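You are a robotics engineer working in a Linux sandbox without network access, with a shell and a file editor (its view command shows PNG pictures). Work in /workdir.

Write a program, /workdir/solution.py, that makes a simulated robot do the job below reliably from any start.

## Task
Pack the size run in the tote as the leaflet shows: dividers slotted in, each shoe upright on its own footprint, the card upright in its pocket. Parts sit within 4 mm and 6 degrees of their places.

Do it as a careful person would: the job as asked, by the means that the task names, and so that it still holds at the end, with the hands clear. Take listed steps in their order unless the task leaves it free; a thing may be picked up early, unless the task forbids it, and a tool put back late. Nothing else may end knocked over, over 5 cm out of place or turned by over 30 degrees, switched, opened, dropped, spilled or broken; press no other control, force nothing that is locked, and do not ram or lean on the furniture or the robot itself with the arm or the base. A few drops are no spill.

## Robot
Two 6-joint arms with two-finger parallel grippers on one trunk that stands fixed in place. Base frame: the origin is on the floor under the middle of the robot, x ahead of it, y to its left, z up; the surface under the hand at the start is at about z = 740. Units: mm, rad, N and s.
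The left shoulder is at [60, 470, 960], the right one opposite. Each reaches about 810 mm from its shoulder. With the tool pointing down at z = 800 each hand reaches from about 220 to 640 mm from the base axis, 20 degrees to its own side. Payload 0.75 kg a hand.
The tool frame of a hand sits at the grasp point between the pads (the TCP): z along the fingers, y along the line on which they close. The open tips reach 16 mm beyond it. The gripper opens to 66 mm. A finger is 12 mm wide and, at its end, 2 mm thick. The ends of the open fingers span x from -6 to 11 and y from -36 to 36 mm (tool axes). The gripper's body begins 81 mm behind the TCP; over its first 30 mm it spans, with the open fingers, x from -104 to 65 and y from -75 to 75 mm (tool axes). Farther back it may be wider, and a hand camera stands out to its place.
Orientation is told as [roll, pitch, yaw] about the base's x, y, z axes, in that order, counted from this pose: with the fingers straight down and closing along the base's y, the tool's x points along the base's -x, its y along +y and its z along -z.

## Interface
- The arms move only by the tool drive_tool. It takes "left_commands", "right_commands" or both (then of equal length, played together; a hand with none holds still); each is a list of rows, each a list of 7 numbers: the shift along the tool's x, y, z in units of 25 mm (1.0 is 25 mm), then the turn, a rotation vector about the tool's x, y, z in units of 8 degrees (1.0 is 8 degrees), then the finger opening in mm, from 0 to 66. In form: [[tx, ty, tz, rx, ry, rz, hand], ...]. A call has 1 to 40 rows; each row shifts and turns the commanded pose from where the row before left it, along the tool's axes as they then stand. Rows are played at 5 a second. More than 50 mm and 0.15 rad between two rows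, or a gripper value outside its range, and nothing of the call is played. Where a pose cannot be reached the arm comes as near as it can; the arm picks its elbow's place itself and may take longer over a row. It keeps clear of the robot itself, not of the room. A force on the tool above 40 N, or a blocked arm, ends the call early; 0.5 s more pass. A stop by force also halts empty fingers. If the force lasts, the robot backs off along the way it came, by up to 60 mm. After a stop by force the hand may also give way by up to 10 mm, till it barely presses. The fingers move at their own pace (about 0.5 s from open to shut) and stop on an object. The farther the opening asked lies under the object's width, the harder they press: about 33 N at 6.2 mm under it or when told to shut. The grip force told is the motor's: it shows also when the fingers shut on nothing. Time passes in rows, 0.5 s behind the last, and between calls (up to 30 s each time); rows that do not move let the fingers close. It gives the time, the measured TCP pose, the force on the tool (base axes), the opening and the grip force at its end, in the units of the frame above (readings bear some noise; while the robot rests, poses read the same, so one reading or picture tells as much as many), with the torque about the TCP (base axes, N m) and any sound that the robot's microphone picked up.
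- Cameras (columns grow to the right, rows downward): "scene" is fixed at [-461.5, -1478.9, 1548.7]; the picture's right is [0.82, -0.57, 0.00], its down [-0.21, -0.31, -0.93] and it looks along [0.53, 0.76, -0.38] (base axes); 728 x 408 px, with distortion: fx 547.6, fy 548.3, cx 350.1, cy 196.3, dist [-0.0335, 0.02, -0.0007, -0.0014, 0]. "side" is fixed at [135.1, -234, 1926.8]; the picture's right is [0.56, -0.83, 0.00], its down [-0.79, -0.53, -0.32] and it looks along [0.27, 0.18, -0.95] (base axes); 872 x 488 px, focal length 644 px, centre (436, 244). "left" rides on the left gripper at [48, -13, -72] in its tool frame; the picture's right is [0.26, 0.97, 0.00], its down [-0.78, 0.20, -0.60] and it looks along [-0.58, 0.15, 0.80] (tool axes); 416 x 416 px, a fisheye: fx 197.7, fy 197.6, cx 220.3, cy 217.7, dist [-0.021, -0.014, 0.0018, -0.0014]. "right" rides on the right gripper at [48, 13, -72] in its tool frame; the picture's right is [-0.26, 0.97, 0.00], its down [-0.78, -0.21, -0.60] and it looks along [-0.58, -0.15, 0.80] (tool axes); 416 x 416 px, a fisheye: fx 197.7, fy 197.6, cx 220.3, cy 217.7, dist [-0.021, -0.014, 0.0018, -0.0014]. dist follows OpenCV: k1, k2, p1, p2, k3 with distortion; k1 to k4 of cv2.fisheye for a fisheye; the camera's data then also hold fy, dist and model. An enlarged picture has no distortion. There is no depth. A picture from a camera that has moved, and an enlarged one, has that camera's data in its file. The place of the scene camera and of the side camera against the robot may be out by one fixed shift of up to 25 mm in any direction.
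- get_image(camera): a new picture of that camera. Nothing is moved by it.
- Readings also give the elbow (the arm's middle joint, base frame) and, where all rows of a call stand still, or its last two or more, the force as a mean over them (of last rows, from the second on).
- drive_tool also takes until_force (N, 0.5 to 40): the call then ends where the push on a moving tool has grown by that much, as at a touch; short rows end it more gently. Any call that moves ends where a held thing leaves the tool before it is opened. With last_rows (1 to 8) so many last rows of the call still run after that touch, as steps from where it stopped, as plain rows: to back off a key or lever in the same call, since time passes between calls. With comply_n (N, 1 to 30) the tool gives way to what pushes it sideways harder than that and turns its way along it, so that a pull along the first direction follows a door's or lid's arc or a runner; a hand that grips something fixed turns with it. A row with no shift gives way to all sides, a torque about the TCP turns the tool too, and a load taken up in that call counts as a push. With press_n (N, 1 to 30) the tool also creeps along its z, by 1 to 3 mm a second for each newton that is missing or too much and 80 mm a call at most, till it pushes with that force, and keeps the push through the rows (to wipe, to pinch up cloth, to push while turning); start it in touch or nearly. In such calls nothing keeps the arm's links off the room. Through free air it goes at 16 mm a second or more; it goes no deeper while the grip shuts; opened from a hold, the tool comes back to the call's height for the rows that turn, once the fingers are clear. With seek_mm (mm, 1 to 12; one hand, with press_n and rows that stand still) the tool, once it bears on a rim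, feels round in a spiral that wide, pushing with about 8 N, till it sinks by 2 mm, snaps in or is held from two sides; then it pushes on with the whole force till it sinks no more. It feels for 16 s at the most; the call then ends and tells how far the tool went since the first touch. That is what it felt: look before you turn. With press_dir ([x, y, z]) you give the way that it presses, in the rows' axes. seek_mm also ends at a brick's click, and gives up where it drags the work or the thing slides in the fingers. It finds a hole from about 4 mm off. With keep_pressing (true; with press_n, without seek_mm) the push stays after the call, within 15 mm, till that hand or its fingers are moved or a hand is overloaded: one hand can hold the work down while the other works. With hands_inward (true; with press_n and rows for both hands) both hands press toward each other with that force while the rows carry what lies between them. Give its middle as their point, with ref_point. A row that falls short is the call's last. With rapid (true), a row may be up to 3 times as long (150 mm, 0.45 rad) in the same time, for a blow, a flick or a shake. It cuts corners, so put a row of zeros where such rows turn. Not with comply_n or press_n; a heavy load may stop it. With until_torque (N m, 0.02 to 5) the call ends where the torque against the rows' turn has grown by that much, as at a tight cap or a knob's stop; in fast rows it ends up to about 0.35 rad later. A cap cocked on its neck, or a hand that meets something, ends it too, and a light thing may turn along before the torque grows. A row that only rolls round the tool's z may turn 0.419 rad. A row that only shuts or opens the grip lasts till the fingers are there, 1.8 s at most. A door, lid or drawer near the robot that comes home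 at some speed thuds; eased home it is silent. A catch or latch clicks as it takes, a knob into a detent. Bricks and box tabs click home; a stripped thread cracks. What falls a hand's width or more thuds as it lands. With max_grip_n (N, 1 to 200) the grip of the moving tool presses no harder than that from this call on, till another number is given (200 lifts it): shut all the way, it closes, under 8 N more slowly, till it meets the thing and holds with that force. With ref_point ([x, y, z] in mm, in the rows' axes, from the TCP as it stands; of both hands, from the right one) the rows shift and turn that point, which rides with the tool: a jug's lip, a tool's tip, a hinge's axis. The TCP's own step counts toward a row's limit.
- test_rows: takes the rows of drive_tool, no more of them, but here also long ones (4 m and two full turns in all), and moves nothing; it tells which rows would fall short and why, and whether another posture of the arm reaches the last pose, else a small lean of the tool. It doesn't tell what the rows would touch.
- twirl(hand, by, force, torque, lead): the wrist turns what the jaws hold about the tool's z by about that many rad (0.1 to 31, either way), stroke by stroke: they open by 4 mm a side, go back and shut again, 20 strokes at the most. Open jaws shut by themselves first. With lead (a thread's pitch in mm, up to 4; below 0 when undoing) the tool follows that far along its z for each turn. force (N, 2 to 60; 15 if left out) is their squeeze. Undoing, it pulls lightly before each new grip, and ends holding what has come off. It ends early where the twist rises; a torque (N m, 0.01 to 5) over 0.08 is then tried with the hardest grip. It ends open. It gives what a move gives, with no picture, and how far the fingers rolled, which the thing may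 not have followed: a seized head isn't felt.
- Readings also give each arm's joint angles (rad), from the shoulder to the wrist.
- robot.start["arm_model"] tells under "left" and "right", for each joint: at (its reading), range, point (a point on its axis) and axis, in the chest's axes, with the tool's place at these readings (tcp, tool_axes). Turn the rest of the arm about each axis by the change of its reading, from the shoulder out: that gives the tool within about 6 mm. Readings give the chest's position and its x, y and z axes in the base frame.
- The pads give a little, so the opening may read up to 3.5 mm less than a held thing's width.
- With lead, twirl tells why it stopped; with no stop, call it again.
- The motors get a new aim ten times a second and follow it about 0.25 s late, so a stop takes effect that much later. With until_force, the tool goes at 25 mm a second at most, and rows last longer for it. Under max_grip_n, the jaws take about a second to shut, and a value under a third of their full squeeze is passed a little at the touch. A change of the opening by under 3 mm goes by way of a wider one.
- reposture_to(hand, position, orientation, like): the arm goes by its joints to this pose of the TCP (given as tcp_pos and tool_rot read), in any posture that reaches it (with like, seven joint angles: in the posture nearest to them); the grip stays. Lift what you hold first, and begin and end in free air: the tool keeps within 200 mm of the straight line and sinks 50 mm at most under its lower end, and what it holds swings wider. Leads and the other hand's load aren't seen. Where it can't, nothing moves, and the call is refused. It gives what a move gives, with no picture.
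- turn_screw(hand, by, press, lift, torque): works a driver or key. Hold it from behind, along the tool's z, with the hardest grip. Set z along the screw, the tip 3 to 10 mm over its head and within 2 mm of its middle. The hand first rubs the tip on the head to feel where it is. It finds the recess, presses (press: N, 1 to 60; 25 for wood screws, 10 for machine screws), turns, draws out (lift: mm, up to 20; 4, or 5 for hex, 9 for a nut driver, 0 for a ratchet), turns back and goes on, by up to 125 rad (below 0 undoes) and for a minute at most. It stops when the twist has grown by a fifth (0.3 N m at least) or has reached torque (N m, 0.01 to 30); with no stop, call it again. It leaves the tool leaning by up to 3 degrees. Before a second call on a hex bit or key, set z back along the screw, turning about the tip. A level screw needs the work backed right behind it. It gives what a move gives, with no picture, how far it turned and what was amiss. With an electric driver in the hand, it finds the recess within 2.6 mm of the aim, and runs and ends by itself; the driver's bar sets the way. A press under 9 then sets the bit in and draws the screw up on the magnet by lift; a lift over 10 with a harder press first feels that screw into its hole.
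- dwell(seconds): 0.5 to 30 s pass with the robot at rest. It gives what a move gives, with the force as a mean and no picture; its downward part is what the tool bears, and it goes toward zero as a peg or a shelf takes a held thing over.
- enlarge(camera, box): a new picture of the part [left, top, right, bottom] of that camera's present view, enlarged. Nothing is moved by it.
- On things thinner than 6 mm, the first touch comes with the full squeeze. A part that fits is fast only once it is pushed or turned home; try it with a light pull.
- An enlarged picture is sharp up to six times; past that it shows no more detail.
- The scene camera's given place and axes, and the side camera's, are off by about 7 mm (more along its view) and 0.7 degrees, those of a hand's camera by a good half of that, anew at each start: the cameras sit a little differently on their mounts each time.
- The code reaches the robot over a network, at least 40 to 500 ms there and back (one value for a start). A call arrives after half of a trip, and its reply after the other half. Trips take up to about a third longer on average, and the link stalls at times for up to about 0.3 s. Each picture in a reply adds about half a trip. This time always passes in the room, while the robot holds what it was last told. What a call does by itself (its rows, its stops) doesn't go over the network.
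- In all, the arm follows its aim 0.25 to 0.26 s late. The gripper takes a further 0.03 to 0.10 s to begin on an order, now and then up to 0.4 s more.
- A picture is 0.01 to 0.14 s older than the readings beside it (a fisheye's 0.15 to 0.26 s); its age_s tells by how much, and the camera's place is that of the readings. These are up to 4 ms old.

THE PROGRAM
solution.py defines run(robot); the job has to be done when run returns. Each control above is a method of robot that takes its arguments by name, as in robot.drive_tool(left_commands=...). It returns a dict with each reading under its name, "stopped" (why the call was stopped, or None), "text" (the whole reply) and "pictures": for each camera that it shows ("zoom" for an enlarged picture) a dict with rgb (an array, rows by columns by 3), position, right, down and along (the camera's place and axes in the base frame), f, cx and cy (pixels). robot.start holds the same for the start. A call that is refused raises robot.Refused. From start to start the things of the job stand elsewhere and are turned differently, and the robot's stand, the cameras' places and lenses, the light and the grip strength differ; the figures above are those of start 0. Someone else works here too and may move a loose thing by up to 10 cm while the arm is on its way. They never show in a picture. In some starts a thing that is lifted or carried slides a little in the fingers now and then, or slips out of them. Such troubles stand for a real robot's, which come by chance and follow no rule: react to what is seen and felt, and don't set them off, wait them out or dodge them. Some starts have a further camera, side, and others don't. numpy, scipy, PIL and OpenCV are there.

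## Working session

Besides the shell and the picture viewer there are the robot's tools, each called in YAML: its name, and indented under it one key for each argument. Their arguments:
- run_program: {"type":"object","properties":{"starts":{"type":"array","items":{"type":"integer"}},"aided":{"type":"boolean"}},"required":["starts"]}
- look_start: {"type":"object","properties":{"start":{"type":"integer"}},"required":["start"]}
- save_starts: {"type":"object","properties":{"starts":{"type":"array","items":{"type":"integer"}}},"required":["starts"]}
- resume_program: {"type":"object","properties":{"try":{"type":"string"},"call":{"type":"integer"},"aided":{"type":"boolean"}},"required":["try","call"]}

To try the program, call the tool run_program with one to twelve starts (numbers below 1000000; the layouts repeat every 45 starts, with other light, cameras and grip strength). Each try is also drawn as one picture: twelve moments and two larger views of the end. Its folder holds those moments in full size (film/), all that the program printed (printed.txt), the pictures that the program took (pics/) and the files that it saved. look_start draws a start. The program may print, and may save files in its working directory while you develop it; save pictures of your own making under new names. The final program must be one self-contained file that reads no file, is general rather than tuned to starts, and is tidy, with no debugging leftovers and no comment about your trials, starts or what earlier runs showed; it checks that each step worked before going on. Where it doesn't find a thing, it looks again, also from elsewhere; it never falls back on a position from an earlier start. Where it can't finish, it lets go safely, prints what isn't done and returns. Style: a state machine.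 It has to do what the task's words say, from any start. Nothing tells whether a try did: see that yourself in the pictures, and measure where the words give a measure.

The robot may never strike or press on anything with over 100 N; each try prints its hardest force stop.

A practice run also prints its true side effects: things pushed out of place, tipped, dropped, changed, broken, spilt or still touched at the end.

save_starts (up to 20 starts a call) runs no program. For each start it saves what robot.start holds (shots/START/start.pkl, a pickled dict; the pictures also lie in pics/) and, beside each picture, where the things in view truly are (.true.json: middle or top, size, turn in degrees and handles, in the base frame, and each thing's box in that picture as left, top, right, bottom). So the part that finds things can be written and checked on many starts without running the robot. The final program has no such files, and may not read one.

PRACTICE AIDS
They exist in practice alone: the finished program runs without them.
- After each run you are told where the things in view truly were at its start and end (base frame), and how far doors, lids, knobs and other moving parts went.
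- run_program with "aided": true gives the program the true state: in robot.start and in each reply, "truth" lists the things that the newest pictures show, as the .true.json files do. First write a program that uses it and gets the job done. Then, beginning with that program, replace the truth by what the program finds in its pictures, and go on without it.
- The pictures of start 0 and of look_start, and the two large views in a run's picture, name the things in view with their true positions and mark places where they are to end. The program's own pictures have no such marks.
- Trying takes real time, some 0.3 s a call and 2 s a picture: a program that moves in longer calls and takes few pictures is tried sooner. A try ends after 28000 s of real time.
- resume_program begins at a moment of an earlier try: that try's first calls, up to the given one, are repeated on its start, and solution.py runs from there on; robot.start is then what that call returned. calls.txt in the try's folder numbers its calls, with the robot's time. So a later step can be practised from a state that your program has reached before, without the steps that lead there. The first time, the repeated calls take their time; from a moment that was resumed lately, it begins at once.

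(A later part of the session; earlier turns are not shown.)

```bash
cd /workdir/runs && L(){ awk -v a=$2 -v b=$3 '$1>=a&&$1<=b' 024_start$1/log.txt | grep -v "anchor\|review\|find\|ahead" | sed 's/  */ /g' | cut -c1-170; }; L 51 434 472 | grep -v "lower [1-9][0-9] "; echo; L 53 1317 1350; echo; L 53 1385 1406| grep -v "lower [1-9][0-9] "; echo; L 59 1150 1182 | grep -v "lower [3-9][0-9] "; grep "find\|fallen" 024_start59/log.txt | tail -3 | cut -c1-200
```

```text
436 659s refit left green shoe 0.94 145 [-0.53 0.05 -0.48 0.5 -0.88 0.3 ] est [-72.7 -29.3 62.8] 0.3 29.1 true [-71.5 -29. 62. ] -2.0 28 [v78]
439 662s refit left green shoe 0.95 158 [ 0.38 0.08 0.37 0.02 1.02 -0.25] est [-72.3 -29.3 63. ] 0.0 28.1 true [-71.5 -29. 62. ] -2.0 28 [v79]
445 668s lower 9 stray 0.7 lag 0.3 [0.1 1.2 2.9] 65.6 
446 669s lower 0 stray 1.4 lag 0.1 [0.3 1.6 3.1] 65.6 
447 670s settle 1.1 -2.7 [-0.5 -1.6 1.9] 
448 676s gap 52.2 45.312 
449 679s == carry left green shoe 
451 687s == lay_aside left green shoe 
455 694s tote 0.67 178 [ 0.12 -2.97 0. -0. 0. 0.42] 
455 694s load left green shoe 0.07 20 [-0.86 2.02 -0.5 3.4 -7.48 4.99] [0.17 0.26 0.35 0.83 0.47 0.58] est [ -99.4 -248.2 144.6] 142.9 22.9 true [-109.5 -334. 31. ] 1.0 0
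465 707s lower 9 stray 1.0 lag 0.1 [1.4 1.1 2.3] 0.0 
466 708s lower 0 stray 0.6 lag 0.4 [0.8 0.6 2.6] 0.0 
466 708s == release left green shoe 
470 714s == check left green shoe 
472 715s refit left green shoe 0.0 0 [0. 0. 0. 0. 0. 0.] est [ -88.1 -237.3 35.2] 150.4 0.0 true [-109.5 -334. 31. ] 1.0 0 [v81]
472 715s TROUBLE the left green shoe is not where it was 
472 715s == recover left green shoe 
472 715s == survey None 

1317 1885s DROP right yellow shoe [ -78. -136. 159.] 0.0 
1317 1885s TROUBLE dropped on purpose 
1317 1885s == recover right yellow shoe 
1320 1889s == survey None 
1326 1895s survey [v186]
1326 1895s == tell_feet None 
1326 1895s == plan None 
1326 1895s plan 0 right yellow shoe [right at [-18. 0. 46.] pitch 0 roll 0 flip 0 w 43/64 -> [ -87. -121. 4.] [ 0. 0. -0.] ] 
1326 1895s == pick right yellow shoe 
1329 1904s refit right yellow shoe 0.82 107 [-1.55 -0.06 -0.39 0.15 -0.29 -0.05] est [ -16. -192.4 32.4] -3.4 0.2 true [ -18.5 -191. 33. ] -4.0 0 [v188]
1332 1907s refit right yellow shoe 0.86 130 [ 1.56 -0.13 0.44 -0.34 -0.16 -0.03] est [ -14.6 -192.3 32.8] -3.4 0.2 true [ -18.5 -191. 33. ] -4.0 0 [v189]
1334 1909s lower 36 stray 0.7 lag -1.1 [-0.2 -1. 2.8] 65.8 
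1335 1909s lower 26 stray 0.4 lag -1.1 [0.7 0.2 2.4] 65.8 
1336 1910s lower 17 stray 0.3 lag 0.2 [1.3 1.3 3.8] 65.8 
1337 1911s lower 8 stray 0.2 lag -0.7 [2. 0.9 2.6] 65.8 
1338 1912s lower 0 stray 0.7 lag -0.6 [ 0.8 -0.1 2.2] 65.8 
1339 1918s gap 49.1 42.624 
1342 1922s == carry right yellow shoe 
1343 1923s ! stopped in row 3 (right hand): the force on the tool passed its limit at 40 N (the readings are from after the stop); the commanded pose is now the measured 
1343 1923s TROUBLE the right arm was stopped: stopped in row 3 (right hand): the force on the tool passed its limit at 40 N (the readings are from after the stop); the co
1343 1923s == recover right yellow shoe 
1344 1924s == carry right yellow shoe 
1346 1927s == set_down right yellow shoe 
1350 1932s tote 0.25 111 [ -8.32 -26.47 0. -0. 0. -3.2 ] 
1350 1932s TROUBLE the tote is not where it was 
1350 1932s == recover right yellow shoe 

1388 2001s lower 0 stray 0.9 lag -0.0 [1.1 0.3 2.4] 66.1 
1389 2007s gap 51.9 42.624 
1390 2009s == carry right yellow shoe 
1392 2012s == lay_aside right yellow shoe 
1396 2017s tote 0.03 10 [ 4.53 -8.11 0. -0. 0. 1.29] 
1396 2017s TROUBLE the tote is not where it was 
1396 2017s == recover right yellow shoe 
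1400 2021s ! stopped in row 2 (right hand): the force on the tool passed its limit at 40 N (the readings are from after the stop); the commanded pose is now the measured 
1400 2021s TROUBLE the right arm was stopped: stopped in row 2 (right hand): the force on the tool passed its limit at 40 N (the readings are from after the stop); the co
1400 2021s == recover right yellow shoe 
1405 2028s sight 0.68 391 [ 56.18 -96.62 24.76 -8.58 -0.83 8.76] [v198]
1405 2028s == carry right yellow shoe 
1406 2033s == recover right yellow shoe 

1151 2068s lower 29 stray 0.6 lag 1.0 [ 0.5 -1.2 2.5] 59.2 
1152 2070s lower 23 stray 1.4 lag 0.7 [ 1.4 -1.9 3.5] 59.2 
1153 2071s lower 16 stray 1.2 lag -0.5 [ 0.5 -0.2 2.4] 59.2 
1154 2072s lower 8 stray 1.7 lag -1.6 [-1.2 -0.3 2.5] 59.2 
1155 2073s lower 0 stray 2.1 lag 0.4 [-3.3 3.2 3.1] 59.2 
1156 2074s settle 2.0 1.2 [-4.3 3.7 1.3] 
1157 2076s settle 0.9 0.0 [-3. 2.7 1. ] 
1158 2077s gap 47.5 38.0 
1159 2080s == carry right red shoe 
1161 2086s == lay_aside right red shoe 
1165 2091s tote 0.99 75 [ 0.83 -1.03 0. 0. 0. 0.04] 
1165 2091s load right red shoe 0.64 322 [ 1.8 11.96 -0.9 -16.75 -0.12 7.88] [0.2 0.22 0.15 0.23 0.12 0.18] est [-105.7 305.9 128.6] 127.5 31.9 true [-105.5 304. 130. ] 13
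1170 2099s lower 22 stray 0.8 lag -1.0 [-5.5 2.1 3.1] 36.9 
1171 2100s lower 14 stray 0.2 lag -1.2 [-4.4 2. 2.8] 36.9 
1172 2102s lower 6 stray 0.4 lag -0.4 [-5.3 2.9 2.8] 36.9 
1173 2103s lower 0 stray 0.5 lag -0.5 [-5.2 1.6 2.2] 36.9 
1173 2103s == release right red shoe 
1177 2111s == survey right red shoe 
1178 2114s survey 
1178 2114s survey 
1178 2114s survey 
1178 2114s TROUBLE the right red shoe is not to be found 
1178 2114s == recover right red shoe 
1178 2114s == survey None 
1178 2114s survey 
1178 2114s survey 
1178 2114s TROUBLE the right red shoe is not to be found 
1178 2114s == recover None 
1178 2114s == survey None 
1178 2114s survey 
1178 2114s survey 
1178 2114s TROUBLE the right red shoe is not to be found 
1178 2114s == finish None 
1180 2121s ! left hand out of reach, approached as far as the arm can: row 1 (row 1: joint 5 at its end (1 is at the shoulder); short by 7.0 mm and 0.0 rad) 
1182 2123s END real 1512 sim 1019 cpu 286 
1062 1902s find 3 [ -64. -480.   30.] [(0.96, 0.87), (0.9, 0.8), (0.14, 0.11), (0.12, 0.1), (0.15, 0.1), (0.08, 0.06), (0.09, 0.07), (0.12, 0.09)] 95 [ -99.46 -471.81   -0.86] -17.9 [v159]
1132 2019s find 3 [-48. 304.  30.] [(0.24, 0.16), (0.23, 0.16), (0.16, 0.11), (0.22, 0.15), (0.15, 0.12), (0.19, 0.12), (0.17, 0.11), (0.12, 0.1)] 21 [-49.26 308.45   0.48] -93.4 [v168]
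1141 2034s fallen [-48. 304.  65.] [121, 105, 77, 77, 74, 72, 68, 67, 65, 52] [(0.79, 0.61), (0.79, 0.61), (0.8, 0.61), (0.8, 0.61)] 576 [-16.85 304.49  28.79] [ 98.08  -4.75 -90.76] [v169]
```

```bash
cd /workdir/runs && cat > ../dev/L.sh <<'E'
#!/bin/bash
awk -v a=$2 -v b=$3 '$1>=a&&$1<=b' /workdir/runs/$1/log.txt | grep -v "anchor\|review\|find \|ahead" | sed 's/  */ /g; s/\. / /g; s/\.\]/]/g; s/; the commanded.*//' | cut -c1-${4:-170}
E
chmod +x ../dev/L.sh; L=../dev/L.sh; $L 024_start53 2090 2118 | grep -v "lower [1-9][0-9] " | head -24; echo; $L 024_start53 2118 2150 | grep -v "lower\|recover" | uniq | tail -8;  echo;  $L 024_start13 150 177 200; echo; $L 024_start49 1225 1242; echo; grep -h "  gap" 024*/log.txt | awk '$5>20{printf "%.0f ", $4-$5}'
```

```text
2091 2861s tote 0.58 234 [-5.02 -0.43 -0 -0 -0 -0.15] 
2091 2861s load card 0.5 28 [ 2.94 5.78 5.49 -4.73 5.26 11.93] [0.96 2.25 1.69 2.39 0.39 0.55] est [-121.9 -87.4 123.9] -68.5 67.0 true [-173.5 -10 115 ] -86.0 1 [v264]
2093 2868s ! right hand out of reach, approached as far as the arm can: row 2 (row 2: joint 6 at its end (1 is at the shoulder); short by 8.0 mm and 0.017 rad) 
2096 2870s settle 16.5 44.5 [ 1.1 1.1 -3.7] 
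2097 2871s settle 15.8 44.2 [0.5 0.7 2.2] 
2098 2872s settle 14.3 41.5 [0.8 1.4 1.3] 
2099 2873s settle 11.6 38.7 [-0.9 -0.6 1.4] 
2100 2873s settle 10.8 38.5 [-0.5 -1.2 2.7] 
2105 2878s settle 18.2 51.1 [ 4.5 6.5 -4 ] 
2106 2879s settle 14.3 49.3 [ 5.2 6.6 -1.9] 
2107 2879s settle 13.7 48.2 [0.6 0.6 2.2] 
2108 2880s settle 12.6 46.2 [0.4 0.8 1.7] 
2109 2881s settle 10.6 44.8 [1.7 0.4 2.5] 
2113 2884s TROUBLE the right hand meets something on its way down 
2113 2884s == recover card 
2113 2884s == carry card 
2114 2888s TROUBLE the right arm finds no free way 
2114 2888s == recover card 
2114 2888s == carry card 
2114 2888s TROUBLE the right arm finds no free way 
2114 2888s == recover card 
2114 2888s == carry card 
2114 2888s TROUBLE the right arm finds no free way 
2114 2888s == recover card 

2127 2899s settle 2.3 97.0 [ 0.4 -1.6 1.7] 
2128 2900s settle 0.2 95.0 [ 5.3 6.7 -1.8] 
2134 2906s settle 6.0 100.1 [ 2.7 4.4 -2.4] 
2135 2906s settle 3.7 98.0 [-1 -2.1 1.4] 
2136 2907s settle 2.7 96.7 [0 0.6 2.2] 
2137 2908s settle 1.8 94.7 [0.3 1 2.7] 
2138 2909s settle 1.5 94.7 [ 4.7 5.5 -2 ] 
2146 2918s END real 2332 sim 1536 cpu 558 

152 289s == insert right divider 
156 294s tote 0.95 883 [ 1.16 0.54 0 -0 -0 0.03] 
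156 294s load right divider 0.91 180 [-0.98 -0.16 -0.12 -0.36 0.05 0.33] [0.3 0.1 0.14 0.12 0.09 0.06] est [ -0.2 -81.7 121.5] 0.3 0.2 true [ -0.5 -82 122 ] 0.0 0 [v43]
158 297s lower 0 stray 0.9 lag -0.1 [1.5 0.6 2.9] 2.0 
161 298s tote 0.93 856 [ 1.13 0.96 -0 -0 -0 0.11] 
161 298s load right divider 0.92 181 [ 0.95 0.84 -0.05 0.04 -0.08 -0.04] [0.28 0.1 0.14 0.12 0.09 0.06] est [ -1.5 -80.3 112.9] -0.1 2.2 true [ -2.5 -81 113 ] 0.0 2 [v44]
162 300s lower 0 stray 1.1 lag -0.4 [1.7 1 2.5] 2.0 
163 301s lower 4 stray 1.2 lag -0.8 [0.8 0.4 1.7] 2.0 
164 302s lower 0 stray 1.0 lag -1.4 [0.2 0.5 1.7] 2.0 
166 304s level [-0.7 0.8 5.1] est [ 2.6 -79.5 98.6] 0.1 0.9 true [ 1.5 -80 99 ] 0.0 0 
167 305s lower 7 stray 1.4 lag 0.6 [-1.7 0.3 3.9] 2.0 
168 306s lower 4 stray 2.5 lag -2.0 [-6.7 -1.9 4 ] 2.0 
169 306s settle 2.1 1.0 [ 6.5 4.9 -2.4] 
170 307s settle 2.9 1.0 [-0.6 1.5 -2.2] 
171 308s settle 2.1 0.8 [ 6.3 5.1 -2.9] 
172 309s settle 1.6 0.3 [ 4 4.2 -2.3] 
173 310s lower 0 stray 1.4 lag 0.1 [ 5.9 4.8 -1.9] 2.0 
176 311s tote 0.92 894 [-0.42 -0.43 0 -0 0 -0.07] 
176 311s load right divider 0.82 160 [-0.77 -0.22 0.39 -0.05 -5.19 0.18] [0.31 0.14 0.13 0.18 0.1 0.07] est [ 1 -78.9 84.3] 0.3 5.2 true [ -0.5 -79 85 ] 0.0 5 [v45]
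176 311s TROUBLE the right divider has not gone into its slots 
176 311s == recover right divider 
177 314s == carry right divider 

1225 1878s settle 1.3 25.0 [-1 -1.9 1.2] 
1226 1879s lower 17 stray 0.8 lag 1.4 [-2.5 -3.6 2.6] 53.1 
1227 1880s lower 9 stray 1.8 lag 3.0 [1.7 0.6 2.9] 53.1 
1228 1881s lower 6 stray 1.7 lag 3.3 [-5.6 -8.1 4 ] 53.1 
1229 1882s lower 0 stray 2.0 lag 8.4 [-4.9 -6.1 10.7] 52.1 
1231 1884s settle 1.4 32.7 [ 6.8 7.9 -3.7] 
1232 1885s settle 2.2 31.6 [1.3 1 2 ] 
1233 1885s settle 1.8 30.2 [-7.4 -9.5 0.7] 
1234 1886s settle 1.5 28.7 [ -8.8 -10.1 1.1] 
1235 1887s settle 0.6 26.1 [1.8 1.1 2.2] 
1236 1888s settle 1.6 24.9 [-2.1 -5.3 0.8] 
1237 1889s lower 17 stray 1.5 lag 2.6 [0.9 0.3 2.1] 53.1 
1238 1890s lower 10 stray 0.1 lag 1.3 [2 2 3.2] 53.1 
1239 1891s lower 5 stray 1.2 lag -1.3 [-1.8 -1.6 2.8] 53.1 
1240 1892s lower 0 stray 1.5 lag 2.7 [-5.2 -5.7 8.6] 52.0 
1241 1893s lower 0 stray 0.6 lag 3.3 [-15.3 -18.2 8.4] 51.4 
1242 1894s TROUBLE the right hand meets something on its way down 
1242 1894s == recover right green shoe 

0 0 0 1 0 -0 0 -1 -0 -1 1 -1 0 -0 0 0 0 0 0 0 0 1 1 -0 1 1 0 -0 1 0 0 -0 1 -0 -0 -0 1 0 -0 -0 0 -1 0 1 1 0 -0 -0 1 1 1 1 1 1 1 1 1 1 -0 -1 0 0 1 -1 0 0 1 0 0 0 1 0 -0 1 0 0 0 0 0 -0 -1 -0 -1 0 0 -1 -0 -2 0 1 0 -1 1 7 -2 0 1 1 1 0 1 -4 0 0 13 3 0 0 0 1 1 0 1 1 0 1 1 -19 8 -11 1 0 -0 -0 4 -1 0 6 9 1 1 0 0 1 -1 0 -1 -0 0 -0 -0 0 -45 1 0 0 0 -0 1 1 -0 1 -1 1 1 0 0 0 10 
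```

```bash
cd /workdir/dev && wc -l src/*.py && cat build.sh && cat src/10_geom.py src/20_mesh.py
```

```text
   108 src/10_geom.py
    91 src/20_mesh.py
    84 src/30_parts.py
    65 src/35_shoe.py
   389 src/40_vision.py
   301 src/50_arm.py
   244 src/60_bench.py
   278 src/70_plan.py
   420 src/80_job.py
  1980 total
#!/bin/bash
# build.sh [extra.py] : development build with logging;  build.sh final : without LOG lines
cd /workdir
if [ "$1" = final ]; then cat dev/src/*.py | grep -v '^ *\(LOG\|SAVE\)(' | sed -e :a -e '/^\n*$/{$d;N;ba' -e '}' > solution.py
else cat dev/src/*.py $1 dev/log.py > solution.py; fi
python3 -m py_compile solution.py && wc -l solution.py
"""Packs the size run: three long dividers, the cross divider, eight shoes, the card.

Everything is measured with the two hand cameras by fitting models of the parts to the
pictures. The tote serves as the calibration target for both arms. Lengths are in mm,
angles in rad, and poses are 4 x 4 matrices in the base frame.
"""
import contextlib
import functools
import itertools

import cv2
import numpy as np
from scipy.interpolate import CubicSpline
from scipy.optimize import least_squares
from scipy.spatial import cKDTree
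from scipy.spatial.transform import Rotation

DEG = np.pi / 180


class Trouble(Exception):
    """A step did not work."""


class NoWay(Trouble):
    """An arm finds no free way; nothing has moved."""


class Unseen(Trouble):
    """The cameras do not find a load in its hand."""


# ---------------------------------------------------------------- poses

def frame(rotation=np.eye(3), position=(0, 0, 0)):
    pose = np.eye(4)
    pose[:3, :3], pose[:3, 3] = rotation, position
    return pose


def shift(x=0.0, y=0.0, z=0.0):
    return frame(position=(x, y, z))


def turn_x(angle):
    c, s = np.cos(angle), np.sin(angle)
    return np.array([[1, 0, 0, 0], [0, c, -s, 0], [0, s, c, 0], [0, 0, 0, 1]])


def turn_y(angle):
    c, s = np.cos(angle), np.sin(angle)
    return np.array([[c, 0, s, 0], [0, 1, 0, 0], [-s, 0, c, 0], [0, 0, 0, 1]])


def turn_z(angle):
    c, s = np.cos(angle), np.sin(angle)
    return np.array([[c, -s, 0, 0], [s, c, 0, 0], [0, 0, 1, 0], [0, 0, 0, 1]])


def inverse(pose):
    return frame(pose[:3, :3].T, -pose[:3, :3].T @ pose[:3, 3])


def from_vector(vector):
    """The pose given by a shift and a rotation vector."""
    return frame(cv2.Rodrigues(np.array(vector[3:6], float))[0], vector[:3])


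def to_vector(pose):
    return np.r_[pose[:3, 3], Rotation.from_matrix(pose[:3, :3]).as_rotvec()]


def apply(pose, points):
    return np.asarray(points, float) @ pose[:3, :3].T + pose[:3, 3]


def unit(vectors):
    return vectors / (np.linalg.norm(vectors, axis=-1, keepdims=True) + 1e-12)


def heading(pose):
    return np.arctan2(pose[1, 0], pose[0, 0])


def lean(pose):
    return np.arccos(np.clip(pose[2, 2], -1, 1))


def level(pose):
    """The pose set flat on the table."""
    return shift(*pose[:2, 3]) @ turn_z(heading(pose))


def apart(one, two):
    """The distance and the angle, in degrees, between two poses."""
    return np.linalg.norm(to_vector(inverse(one) @ two).reshape(2, 3), axis=1) / (1, DEG)


def lattice(line, heights=None):
    """All points with x and y from the line, and z from the heights or else from the line too."""
    return np.array(list(itertools.product(line, line, line if heights is None else heights)), float)


def spread(mm, degrees):
    """Standard deviations of a pose; either argument is one number or three."""
    return np.r_[np.ones(3) * mm, np.ones(3) * degrees * DEG]


# ---------------------------------------------------------------- meshes

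# Materials, the most distinctive first. ANY is the unknown background; VAGUE has no clear borders.
PINK, YELLOW, GREEN, RED, BROWN, BLUE, CARD, BLACK, WHITE, CREAM, BEIGE, ANY, VAGUE = range(13)


class Mesh:
    """Triangles, wound anticlockwise as seen from outside, with a material each."""

    def __init__(self, points, faces, materials):
        self.points, self.faces = np.array(points, float), np.array(faces)
        self.materials = np.broadcast_to(materials, len(self.faces))
        shared = {}
        for index, face in enumerate(self.faces.tolist()):
            for a, b in zip(face, face[1:] + face[:1]):
                shared.setdefault((min(a, b), max(a, b)), []).append(index)
        self.edges = np.array(list(shared))
        self.sides = np.array([(pair[0], pair[-1]) for pair in shared.values()])

    def __add__(self, other):
        return Mesh(np.vstack([self.points, other.points]),
                    np.vstack([self.faces, other.faces + len(self.points)]),
                    np.r_[self.materials, other.materials])

    def moved(self, matrix):
        faces = self.faces if np.linalg.det(matrix) > 0 else self.faces[:, ::-1]
        return Mesh(apply(matrix, self.points), faces, self.materials)

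    @functools.lru_cache(maxsize=None)
    def cloud(self, spacing):
        """Points along all edges, at most this far apart."""
        return np.vstack([self.points] + [np.linspace(a, b, int(np.linalg.norm(b - a) / spacing) + 2)[1:-1]
                                          for a, b in self.points[self.edges]])


def joined(meshes):
    return sum(meshes[1:], meshes[0])


def loft(rings, material):
    """A closed skin over rings that run anticlockwise as seen from beyond the last one.

    material is one for all, or a function of the ring and the place on it.
    """
    rings = np.array(rings, float)
    count, n = rings.shape[:2]
    paint = material if callable(material) else lambda ring, place: material
    faces, materials = [], []
    for i, j in itertools.product(range(count - 1), range(n)):
        a, b = i * n + j, i * n + (j + 1) % n
        faces += [(a, b, b + n), (a, b + n, a + n)]
        materials += [paint(i, j)] * 2
    for j in range(n):
        k, top = (j + 1) % n, (count - 1) * n
        faces += [(count * n, k, j), (count * n + 1, top + j, top + k)]
        materials += [paint(0, j), paint(count - 1, j)]
    return Mesh(np.vstack([*rings, rings[0].mean(0), rings[-1].mean(0)]), faces, materials)


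def stack(layers, material):
    """A solid through rectangles (x0, x1, y0, y1, z), lowest first."""
    return loft([[(x0, y0, z), (x1, y0, z), (x1, y1, z), (x0, y1, z)]
                 for x0, x1, y0, y1, z in layers], material)


def box(x0, x1, y0, y1, z0, z1, material):
    return stack([(x0, x1, y0, y1, z0), (x0, x1, y0, y1, z1)], material)


MIRROR = np.diag([1.0, -1.0, 1.0, 1.0])


class Body:
    """A mesh at a pose."""

    def __init__(self, mesh, pose=None):
        self.mesh, self.pose = mesh, pose

    @property
    def points(self):
        return apply(self.pose, self.mesh.points)

    @property
    def middle(self):
        return self.points.mean(0)


def cloud(bodies, spacing):
    return np.vstack([apply(body.pose, body.mesh.cloud(spacing)) for body in bodies])
```

```bash
cd /workdir/dev && cat src/30_parts.py src/35_shoe.py
```

```text
# ---------------------------------------------------------------- the parts

TABLE = 740.0
FLOOR, RIM = 4.0, 72.0                      # heights in the tote
HALF_LENGTH, HALF_WIDTH, WALL = 175.5, 164.5, 4.0
CELL_LENGTH, CELL_WIDTH = 173.0, 81.0
PRINT_SCALE = 0.976                         # the footprints are printed a little closer than the cells
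BOARD_HEIGHT, RACK_PITCH, STAND_FLOOR = 60.0, 36.0, 6.0
POCKET_FLOOR, POCKET_TOP = 30.0, 62.5
LEFT_FOOTPRINT = [
    (-65.2, 0.0), (-60.8, -15.9), (-46.0, -22.6), (-29.9, -22.4), (-14.0, -21.6), (1.9, -23.7),
    (17.5, -26.9), (33.6, -28.2), (49.5, -25.4), (61.9, -16.0), (66.1, -0.8), (61.4, 14.3),
    (49.1, 24.5), (33.3, 28.6), (17.1, 28.3), (1.3, 25.9), (-14.6, 23.8), (-30.5, 23.5),
    (-46.5, 22.9), (-60.9, 15.8)]


def cell(index, scale=1.0):
    """The middle of a cell's floor in the tote; 0 to 3 is the near row from the left."""
    return shift(scale * CELL_LENGTH * (index // 4 - 0.5), scale * CELL_WIDTH * (1.5 - index % 4), FLOOR)


def tote_mesh():
    def ring(inset, z):
        radius = max(5 - inset, 1)
        return [(np.sign(np.cos(middle)) * (HALF_LENGTH - inset - radius) + radius * np.cos(middle + turn),
                 np.sign(np.sin(middle)) * (HALF_WIDTH - inset - radius) + radius * np.sin(middle + turn), z)
                for middle in np.array([45, 135, 225, 315]) * DEG for turn in np.array([-45, 0, 45]) * DEG]

    profile = [(1.5, 0), (0, 2), (0, RIM - 1.4), (1.4, RIM), (WALL - 1.4, RIM), (WALL, RIM - 1.4), (WALL, FLOOR)]
    parts = [loft([ring(*level) for level in profile], BLUE)]
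    x, y = HALF_LENGTH - WALL, HALF_WIDTH - WALL
    for about, side in itertools.product((np.eye(4), turn_z(np.pi)), (-5.1, 2.1)):
        parts.append(box(side, side + 3, y - 5, y, FLOOR, 64, BLUE).moved(about))
        parts += [box(x - 5, x, place + side, place + side + 3, FLOOR, 64, BLUE).moved(about)
                  for place in (-CELL_WIDTH, 0, CELL_WIDTH)]
    wall = -HALF_LENGTH
    parts.append(box(wall - 7, wall, -42.5, 42.5, POCKET_FLOOR - 4, POCKET_FLOOR, WHITE))
    parts.append(box(wall - 7, wall - 4, -42.5, 42.5, POCKET_FLOOR, POCKET_FLOOR + 8, WHITE))
    rail = (box(wall - 4, wall, 39, 42.5, POCKET_FLOOR, POCKET_TOP, WHITE)
            + box(wall - 7, wall - 4, 30.5, 42.5, POCKET_FLOOR, POCKET_TOP, WHITE))
    parts += [rail, rail.moved(MIRROR)]
    edge = CubicSpline(np.arange(21), LEFT_FOOTPRINT + LEFT_FOOTPRINT[:1], bc_type="periodic")(np.arange(60) / 3)
    for index in range(8):
        mark = loft([np.c_[edge, np.full(len(edge), z)] for z in (-0.1, 0.02)], index // 2)
        parts.append(mark.moved(shift(y=-0.4) @ cell(index, PRINT_SCALE) @ (MIRROR if index % 2 else np.eye(4))))
    return joined(parts)


def long_divider_mesh():
    half = stack([(2, 170.5, -1.5, 1.5, 29), (2, 170.5, -1.5, 1.5, 53), (6, 170.5, -1.5, 1.5, 60)], BROWN)
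    return joined([box(-170.5, 170.5, -1.5, 1.5, 0, 29.01, BROWN), half, half.moved(turn_z(np.pi))])


def cross_divider_mesh():
    parts = [box(-159.5, 159.5, -1.5, 1.5, 30.99, 60, WHITE)]
    for x0, x1, funnel in ((2, CELL_WIDTH - 2, 4), (CELL_WIDTH + 2, 159.5, 1)):
        tooth = stack([(x0 + 4, x1 - funnel, -1.5, 1.5, 0), (x0, x1, -1.5, 1.5, 7), (x0, x1, -1.5, 1.5, 31)], WHITE)
        parts += [tooth, tooth.moved(turn_z(np.pi))]
    return joined(parts)


def rack_mesh():
    parts = [box(-100, 100, -76, 76, 0, STAND_FLOOR, BROWN)]
    for x, index in itertools.product((-60, 60), range(-2, 3)):
        y0, y1 = np.clip(index * RACK_PITCH + np.array([-15.5, 15.5]), -76, 76)
        parts.append(box(x - 10, x + 10, y0, y1, STAND_FLOOR, 24, BROWN))
    return joined(parts)


TOTE, LONG_DIVIDER, CROSS_DIVIDER, RACK = tote_mesh(), long_divider_mesh(), cross_divider_mesh(), rack_mesh()
SIZE_CARD = box(-37.5, 37.5, -0.75, 0.75, 0, BOARD_HEIGHT, CARD)
CARD_STAND = joined([box(-30, 30, -20, 20, 0, STAND_FLOOR, BROWN), box(-30, 30, 2, 20, 0, 22, BROWN),
                     box(-30, 30, -20, -2, 0, 22, BROWN)])

# The hand in the tool's axes; a finger's y is counted from half the opening.
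FINGER = stack([(-20, 20, 7.5, 28, -76), (-25, 27, 7.2, 28, -56), (-26, 28, 6.2, 27.5, -46),
                (-20.7, 18.5, 4.7, 23.5, -32), (-2, 8.5, 0, 1.5, 16)], BLACK)
OTHER_FINGER = FINGER.moved(MIRROR)
PALM = joined([box(-19, 20, -78, 78, -96, -72, BLACK), box(-40, 20, -30, 30, -225, -96, BLACK),
               box(20, 69, -28, 28, -125, -67, BLACK), box(-116, -36, -28, 28, -138, -93, BLACK)])
FOREARM_MESH = box(-28, 28, -32, 32, -25, 320, BLACK)
UPPER_ARM_MESH = box(-25, 70, -45, 45, 0, 325, BLACK)


# The largest left shoe, toe along x, about the middle of its bounding box. Each ring runs from heel
# to toe as (x, half width, z); the rings go from the tread up to the collar and down to the insole.
SHOE_RINGS = np.array([
    [(-69.0, 0.0, 3.5), (-63.9, 18.3, 3.1), (-45.7, 26.2, 2.8), (-21.5, 25.3, 2.3),
     (10.0, 28.5, 2.5), (41.0, 32.9, 2.7), (70.4, 23.9, 5.6), (80.0, 0.0, 7.2)],
    [(-70.4, 0.0, 9.7), (-65.4, 19.0, 7.8), (-46.6, 27.0, 8.6), (-22.1, 26.2, 8.2),
     (10.3, 29.4, 6.8), (41.2, 33.5, 6.0), (71.7, 24.1, 8.9), (82.1, 0.0, 10.9)],
    [(-68.1, 0.0, 21.6), (-63.0, 17.4, 20.0), (-45.6, 24.7, 18.8), (-22.1, 24.0, 17.4),
     (10.2, 27.1, 14.9), (41.1, 30.7, 12.9), (69.9, 22.0, 15.8), (80.2, 0.0, 19.5)],
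    [(-68.0, 0.0, 37.2), (-62.3, 17.5, 35.0), (-45.1, 24.4, 30.1), (-21.9, 24.0, 21.4),
     (10.2, 27.7, 27.6), (40.0, 29.9, 27.3), (66.6, 19.6, 27.9), (74.8, 0.0, 27.9)],
    [(-68.0, 0.0, 48.7), (-62.6, 16.2, 48.3), (-45.6, 24.2, 42.0), (-21.7, 24.5, 38.3),
     (7.2, 26.4, 45.1), (33.2, 26.9, 40.5), (52.3, 15.1, 38.6), (57.3, 0.0, 39.3)],
    [(-67.6, 0.0, 56.1), (-61.8, 16.1, 55.0), (-45.5, 24.5, 47.7), (-22.7, 24.1, 47.4),
     (0.6, 24.1, 55.8), (16.5, 18.4, 54.0), (27.3, 9.7, 51.2), (30.7, 0.0, 52.4)],
    [(-66.7, 0.0, 61.8), (-60.5, 16.2, 60.6), (-44.6, 23.3, 51.8), (-23.2, 23.8, 54.1),
     (-9.7, 20.1, 63.5), (0.3, 13.5, 65.9), (4.1, 7.4, 67.6), (5.4, 0.0, 67.8)],
    [(-66.3, 0.0, 65.3), (-59.9, 16.2, 63.5), (-44.3, 23.1, 55.9), (-22.4, 23.7, 58.2),
     (-8.4, 19.0, 66.6), (-1.5, 12.2, 70.3), (0.1, 7.0, 71.5), (1.7, 0.0, 71.9)],
    [(-63.9, 0.0, 67.7), (-57.8, 14.6, 65.7), (-42.0, 21.0, 57.8), (-23.5, 20.4, 61.1),
     (-9.7, 17.3, 69.3), (-5.5, 11.8, 73.8), (-3.9, 7.0, 75.7), (-3.2, 0.0, 76.3)],
    [(-59.2, 0.0, 64.8), (-54.2, 12.6, 63.4), (-41.9, 16.6, 55.6), (-22.7, 17.0, 58.8),
     (-13.1, 14.1, 67.1), (-8.3, 11.4, 72.0), (-6.7, 5.6, 72.7), (-6.3, 0.0, 72.6)],
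    [(-62.0, 0.0, 16.0), (-56.5, 13.0, 16.0), (-44.1, 18.4, 16.0), (-19.9, 18.4, 15.0),
     (-0.1, 22.2, 14.0), (9.9, 19.9, 13.9), (14.9, 10.0, 14.0), (16.0, 0.0, 14.0)]])
# How far the rings' middle line lies to the left: at the sole, and at the collar.
SHOE_SWEEP = np.array([(-0.6, -0.1, 0.0, 0.7, 0.9, -0.1, -1.3, -2.5),
                       (0.0, -0.1, -0.2, -0.2, -0.3, -0.3, 0.3, -0.6)])
STRAP = np.array([
    [(1.4, -29.2, 35.4), (14.1, -28.4, 34.5)], [(0.3, -29.4, 51.9), (14.6, -28.7, 48.9)],
    [(2.2, -24.0, 63.8), (16.4, -22.8, 59.0)], [(3.5, -11.4, 71.2), (17.5, -10.8, 66.1)],
    [(3.8, 0.6, 73.0), (18.2, 0.5, 67.8)], [(4.0, 12.6, 70.9), (17.9, 11.8, 65.3)],
    [(2.2, 24.5, 62.5), (16.2, 23.0, 57.9)], [(1.1, 30.4, 50.8), (14.7, 29.4, 48.4)],
    [(1.8, 31.1, 35.3), (14.0, 30.7, 34.6)]])
HEEL_LOOP = np.array([
    (-68.2, 42.5), (-67.5, 53.2), (-79.5, 63.2), (-80.5, 69.6), (-76.1, 74.9), (-69.7, 73.9), (-66.0, 65.7)])
SHOE_SCALES = (0.832, 0.888, 0.944, 1.0)


def shoe_mesh(colour):
    trim = colour if colour in (PINK, GREEN) else BLACK
    collar = CREAM if colour == YELLOW else WHITE

    def paint(ring, place):
        place = min(place, 27 - place)
        if ring < 2:
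            return WHITE
        if 6 <= ring <= 8 and place < 8:
            return collar
        if ring == 10 or (ring == 2 and place < 6):
            return trim
        return VAGUE if ring == 9 else colour

    middle = np.linspace(*SHOE_SWEEP, 5)[[0, 0, 0, 0, 1, 3, 4, 4, 4, 4, 4], :, None] * (0, 1, 0)
    around = np.hstack([middle + SHOE_RINGS * (1, -1, 1), (middle + SHOE_RINGS)[:, -2::-1]])
    body = loft(CubicSpline(np.arange(15), around, axis=1, bc_type="periodic")(np.arange(28) / 2), paint)
    lining = (STRAP - (0, 0, 35)) * (1, 0.92, 0.93) + (0, 0, 35)
    return (body + loft(np.hstack([STRAP, lining[:, ::-1]]), colour)
            + loft([np.insert(HEEL_LOOP, 1, y, axis=1) for y in (-4.3, 4.3)], colour))


SHOES = [shoe_mesh(colour).moved(np.diag([scale, scale * side, scale, 1]))
         for colour, scale in enumerate(SHOE_SCALES) for side in (1, -1)]
```

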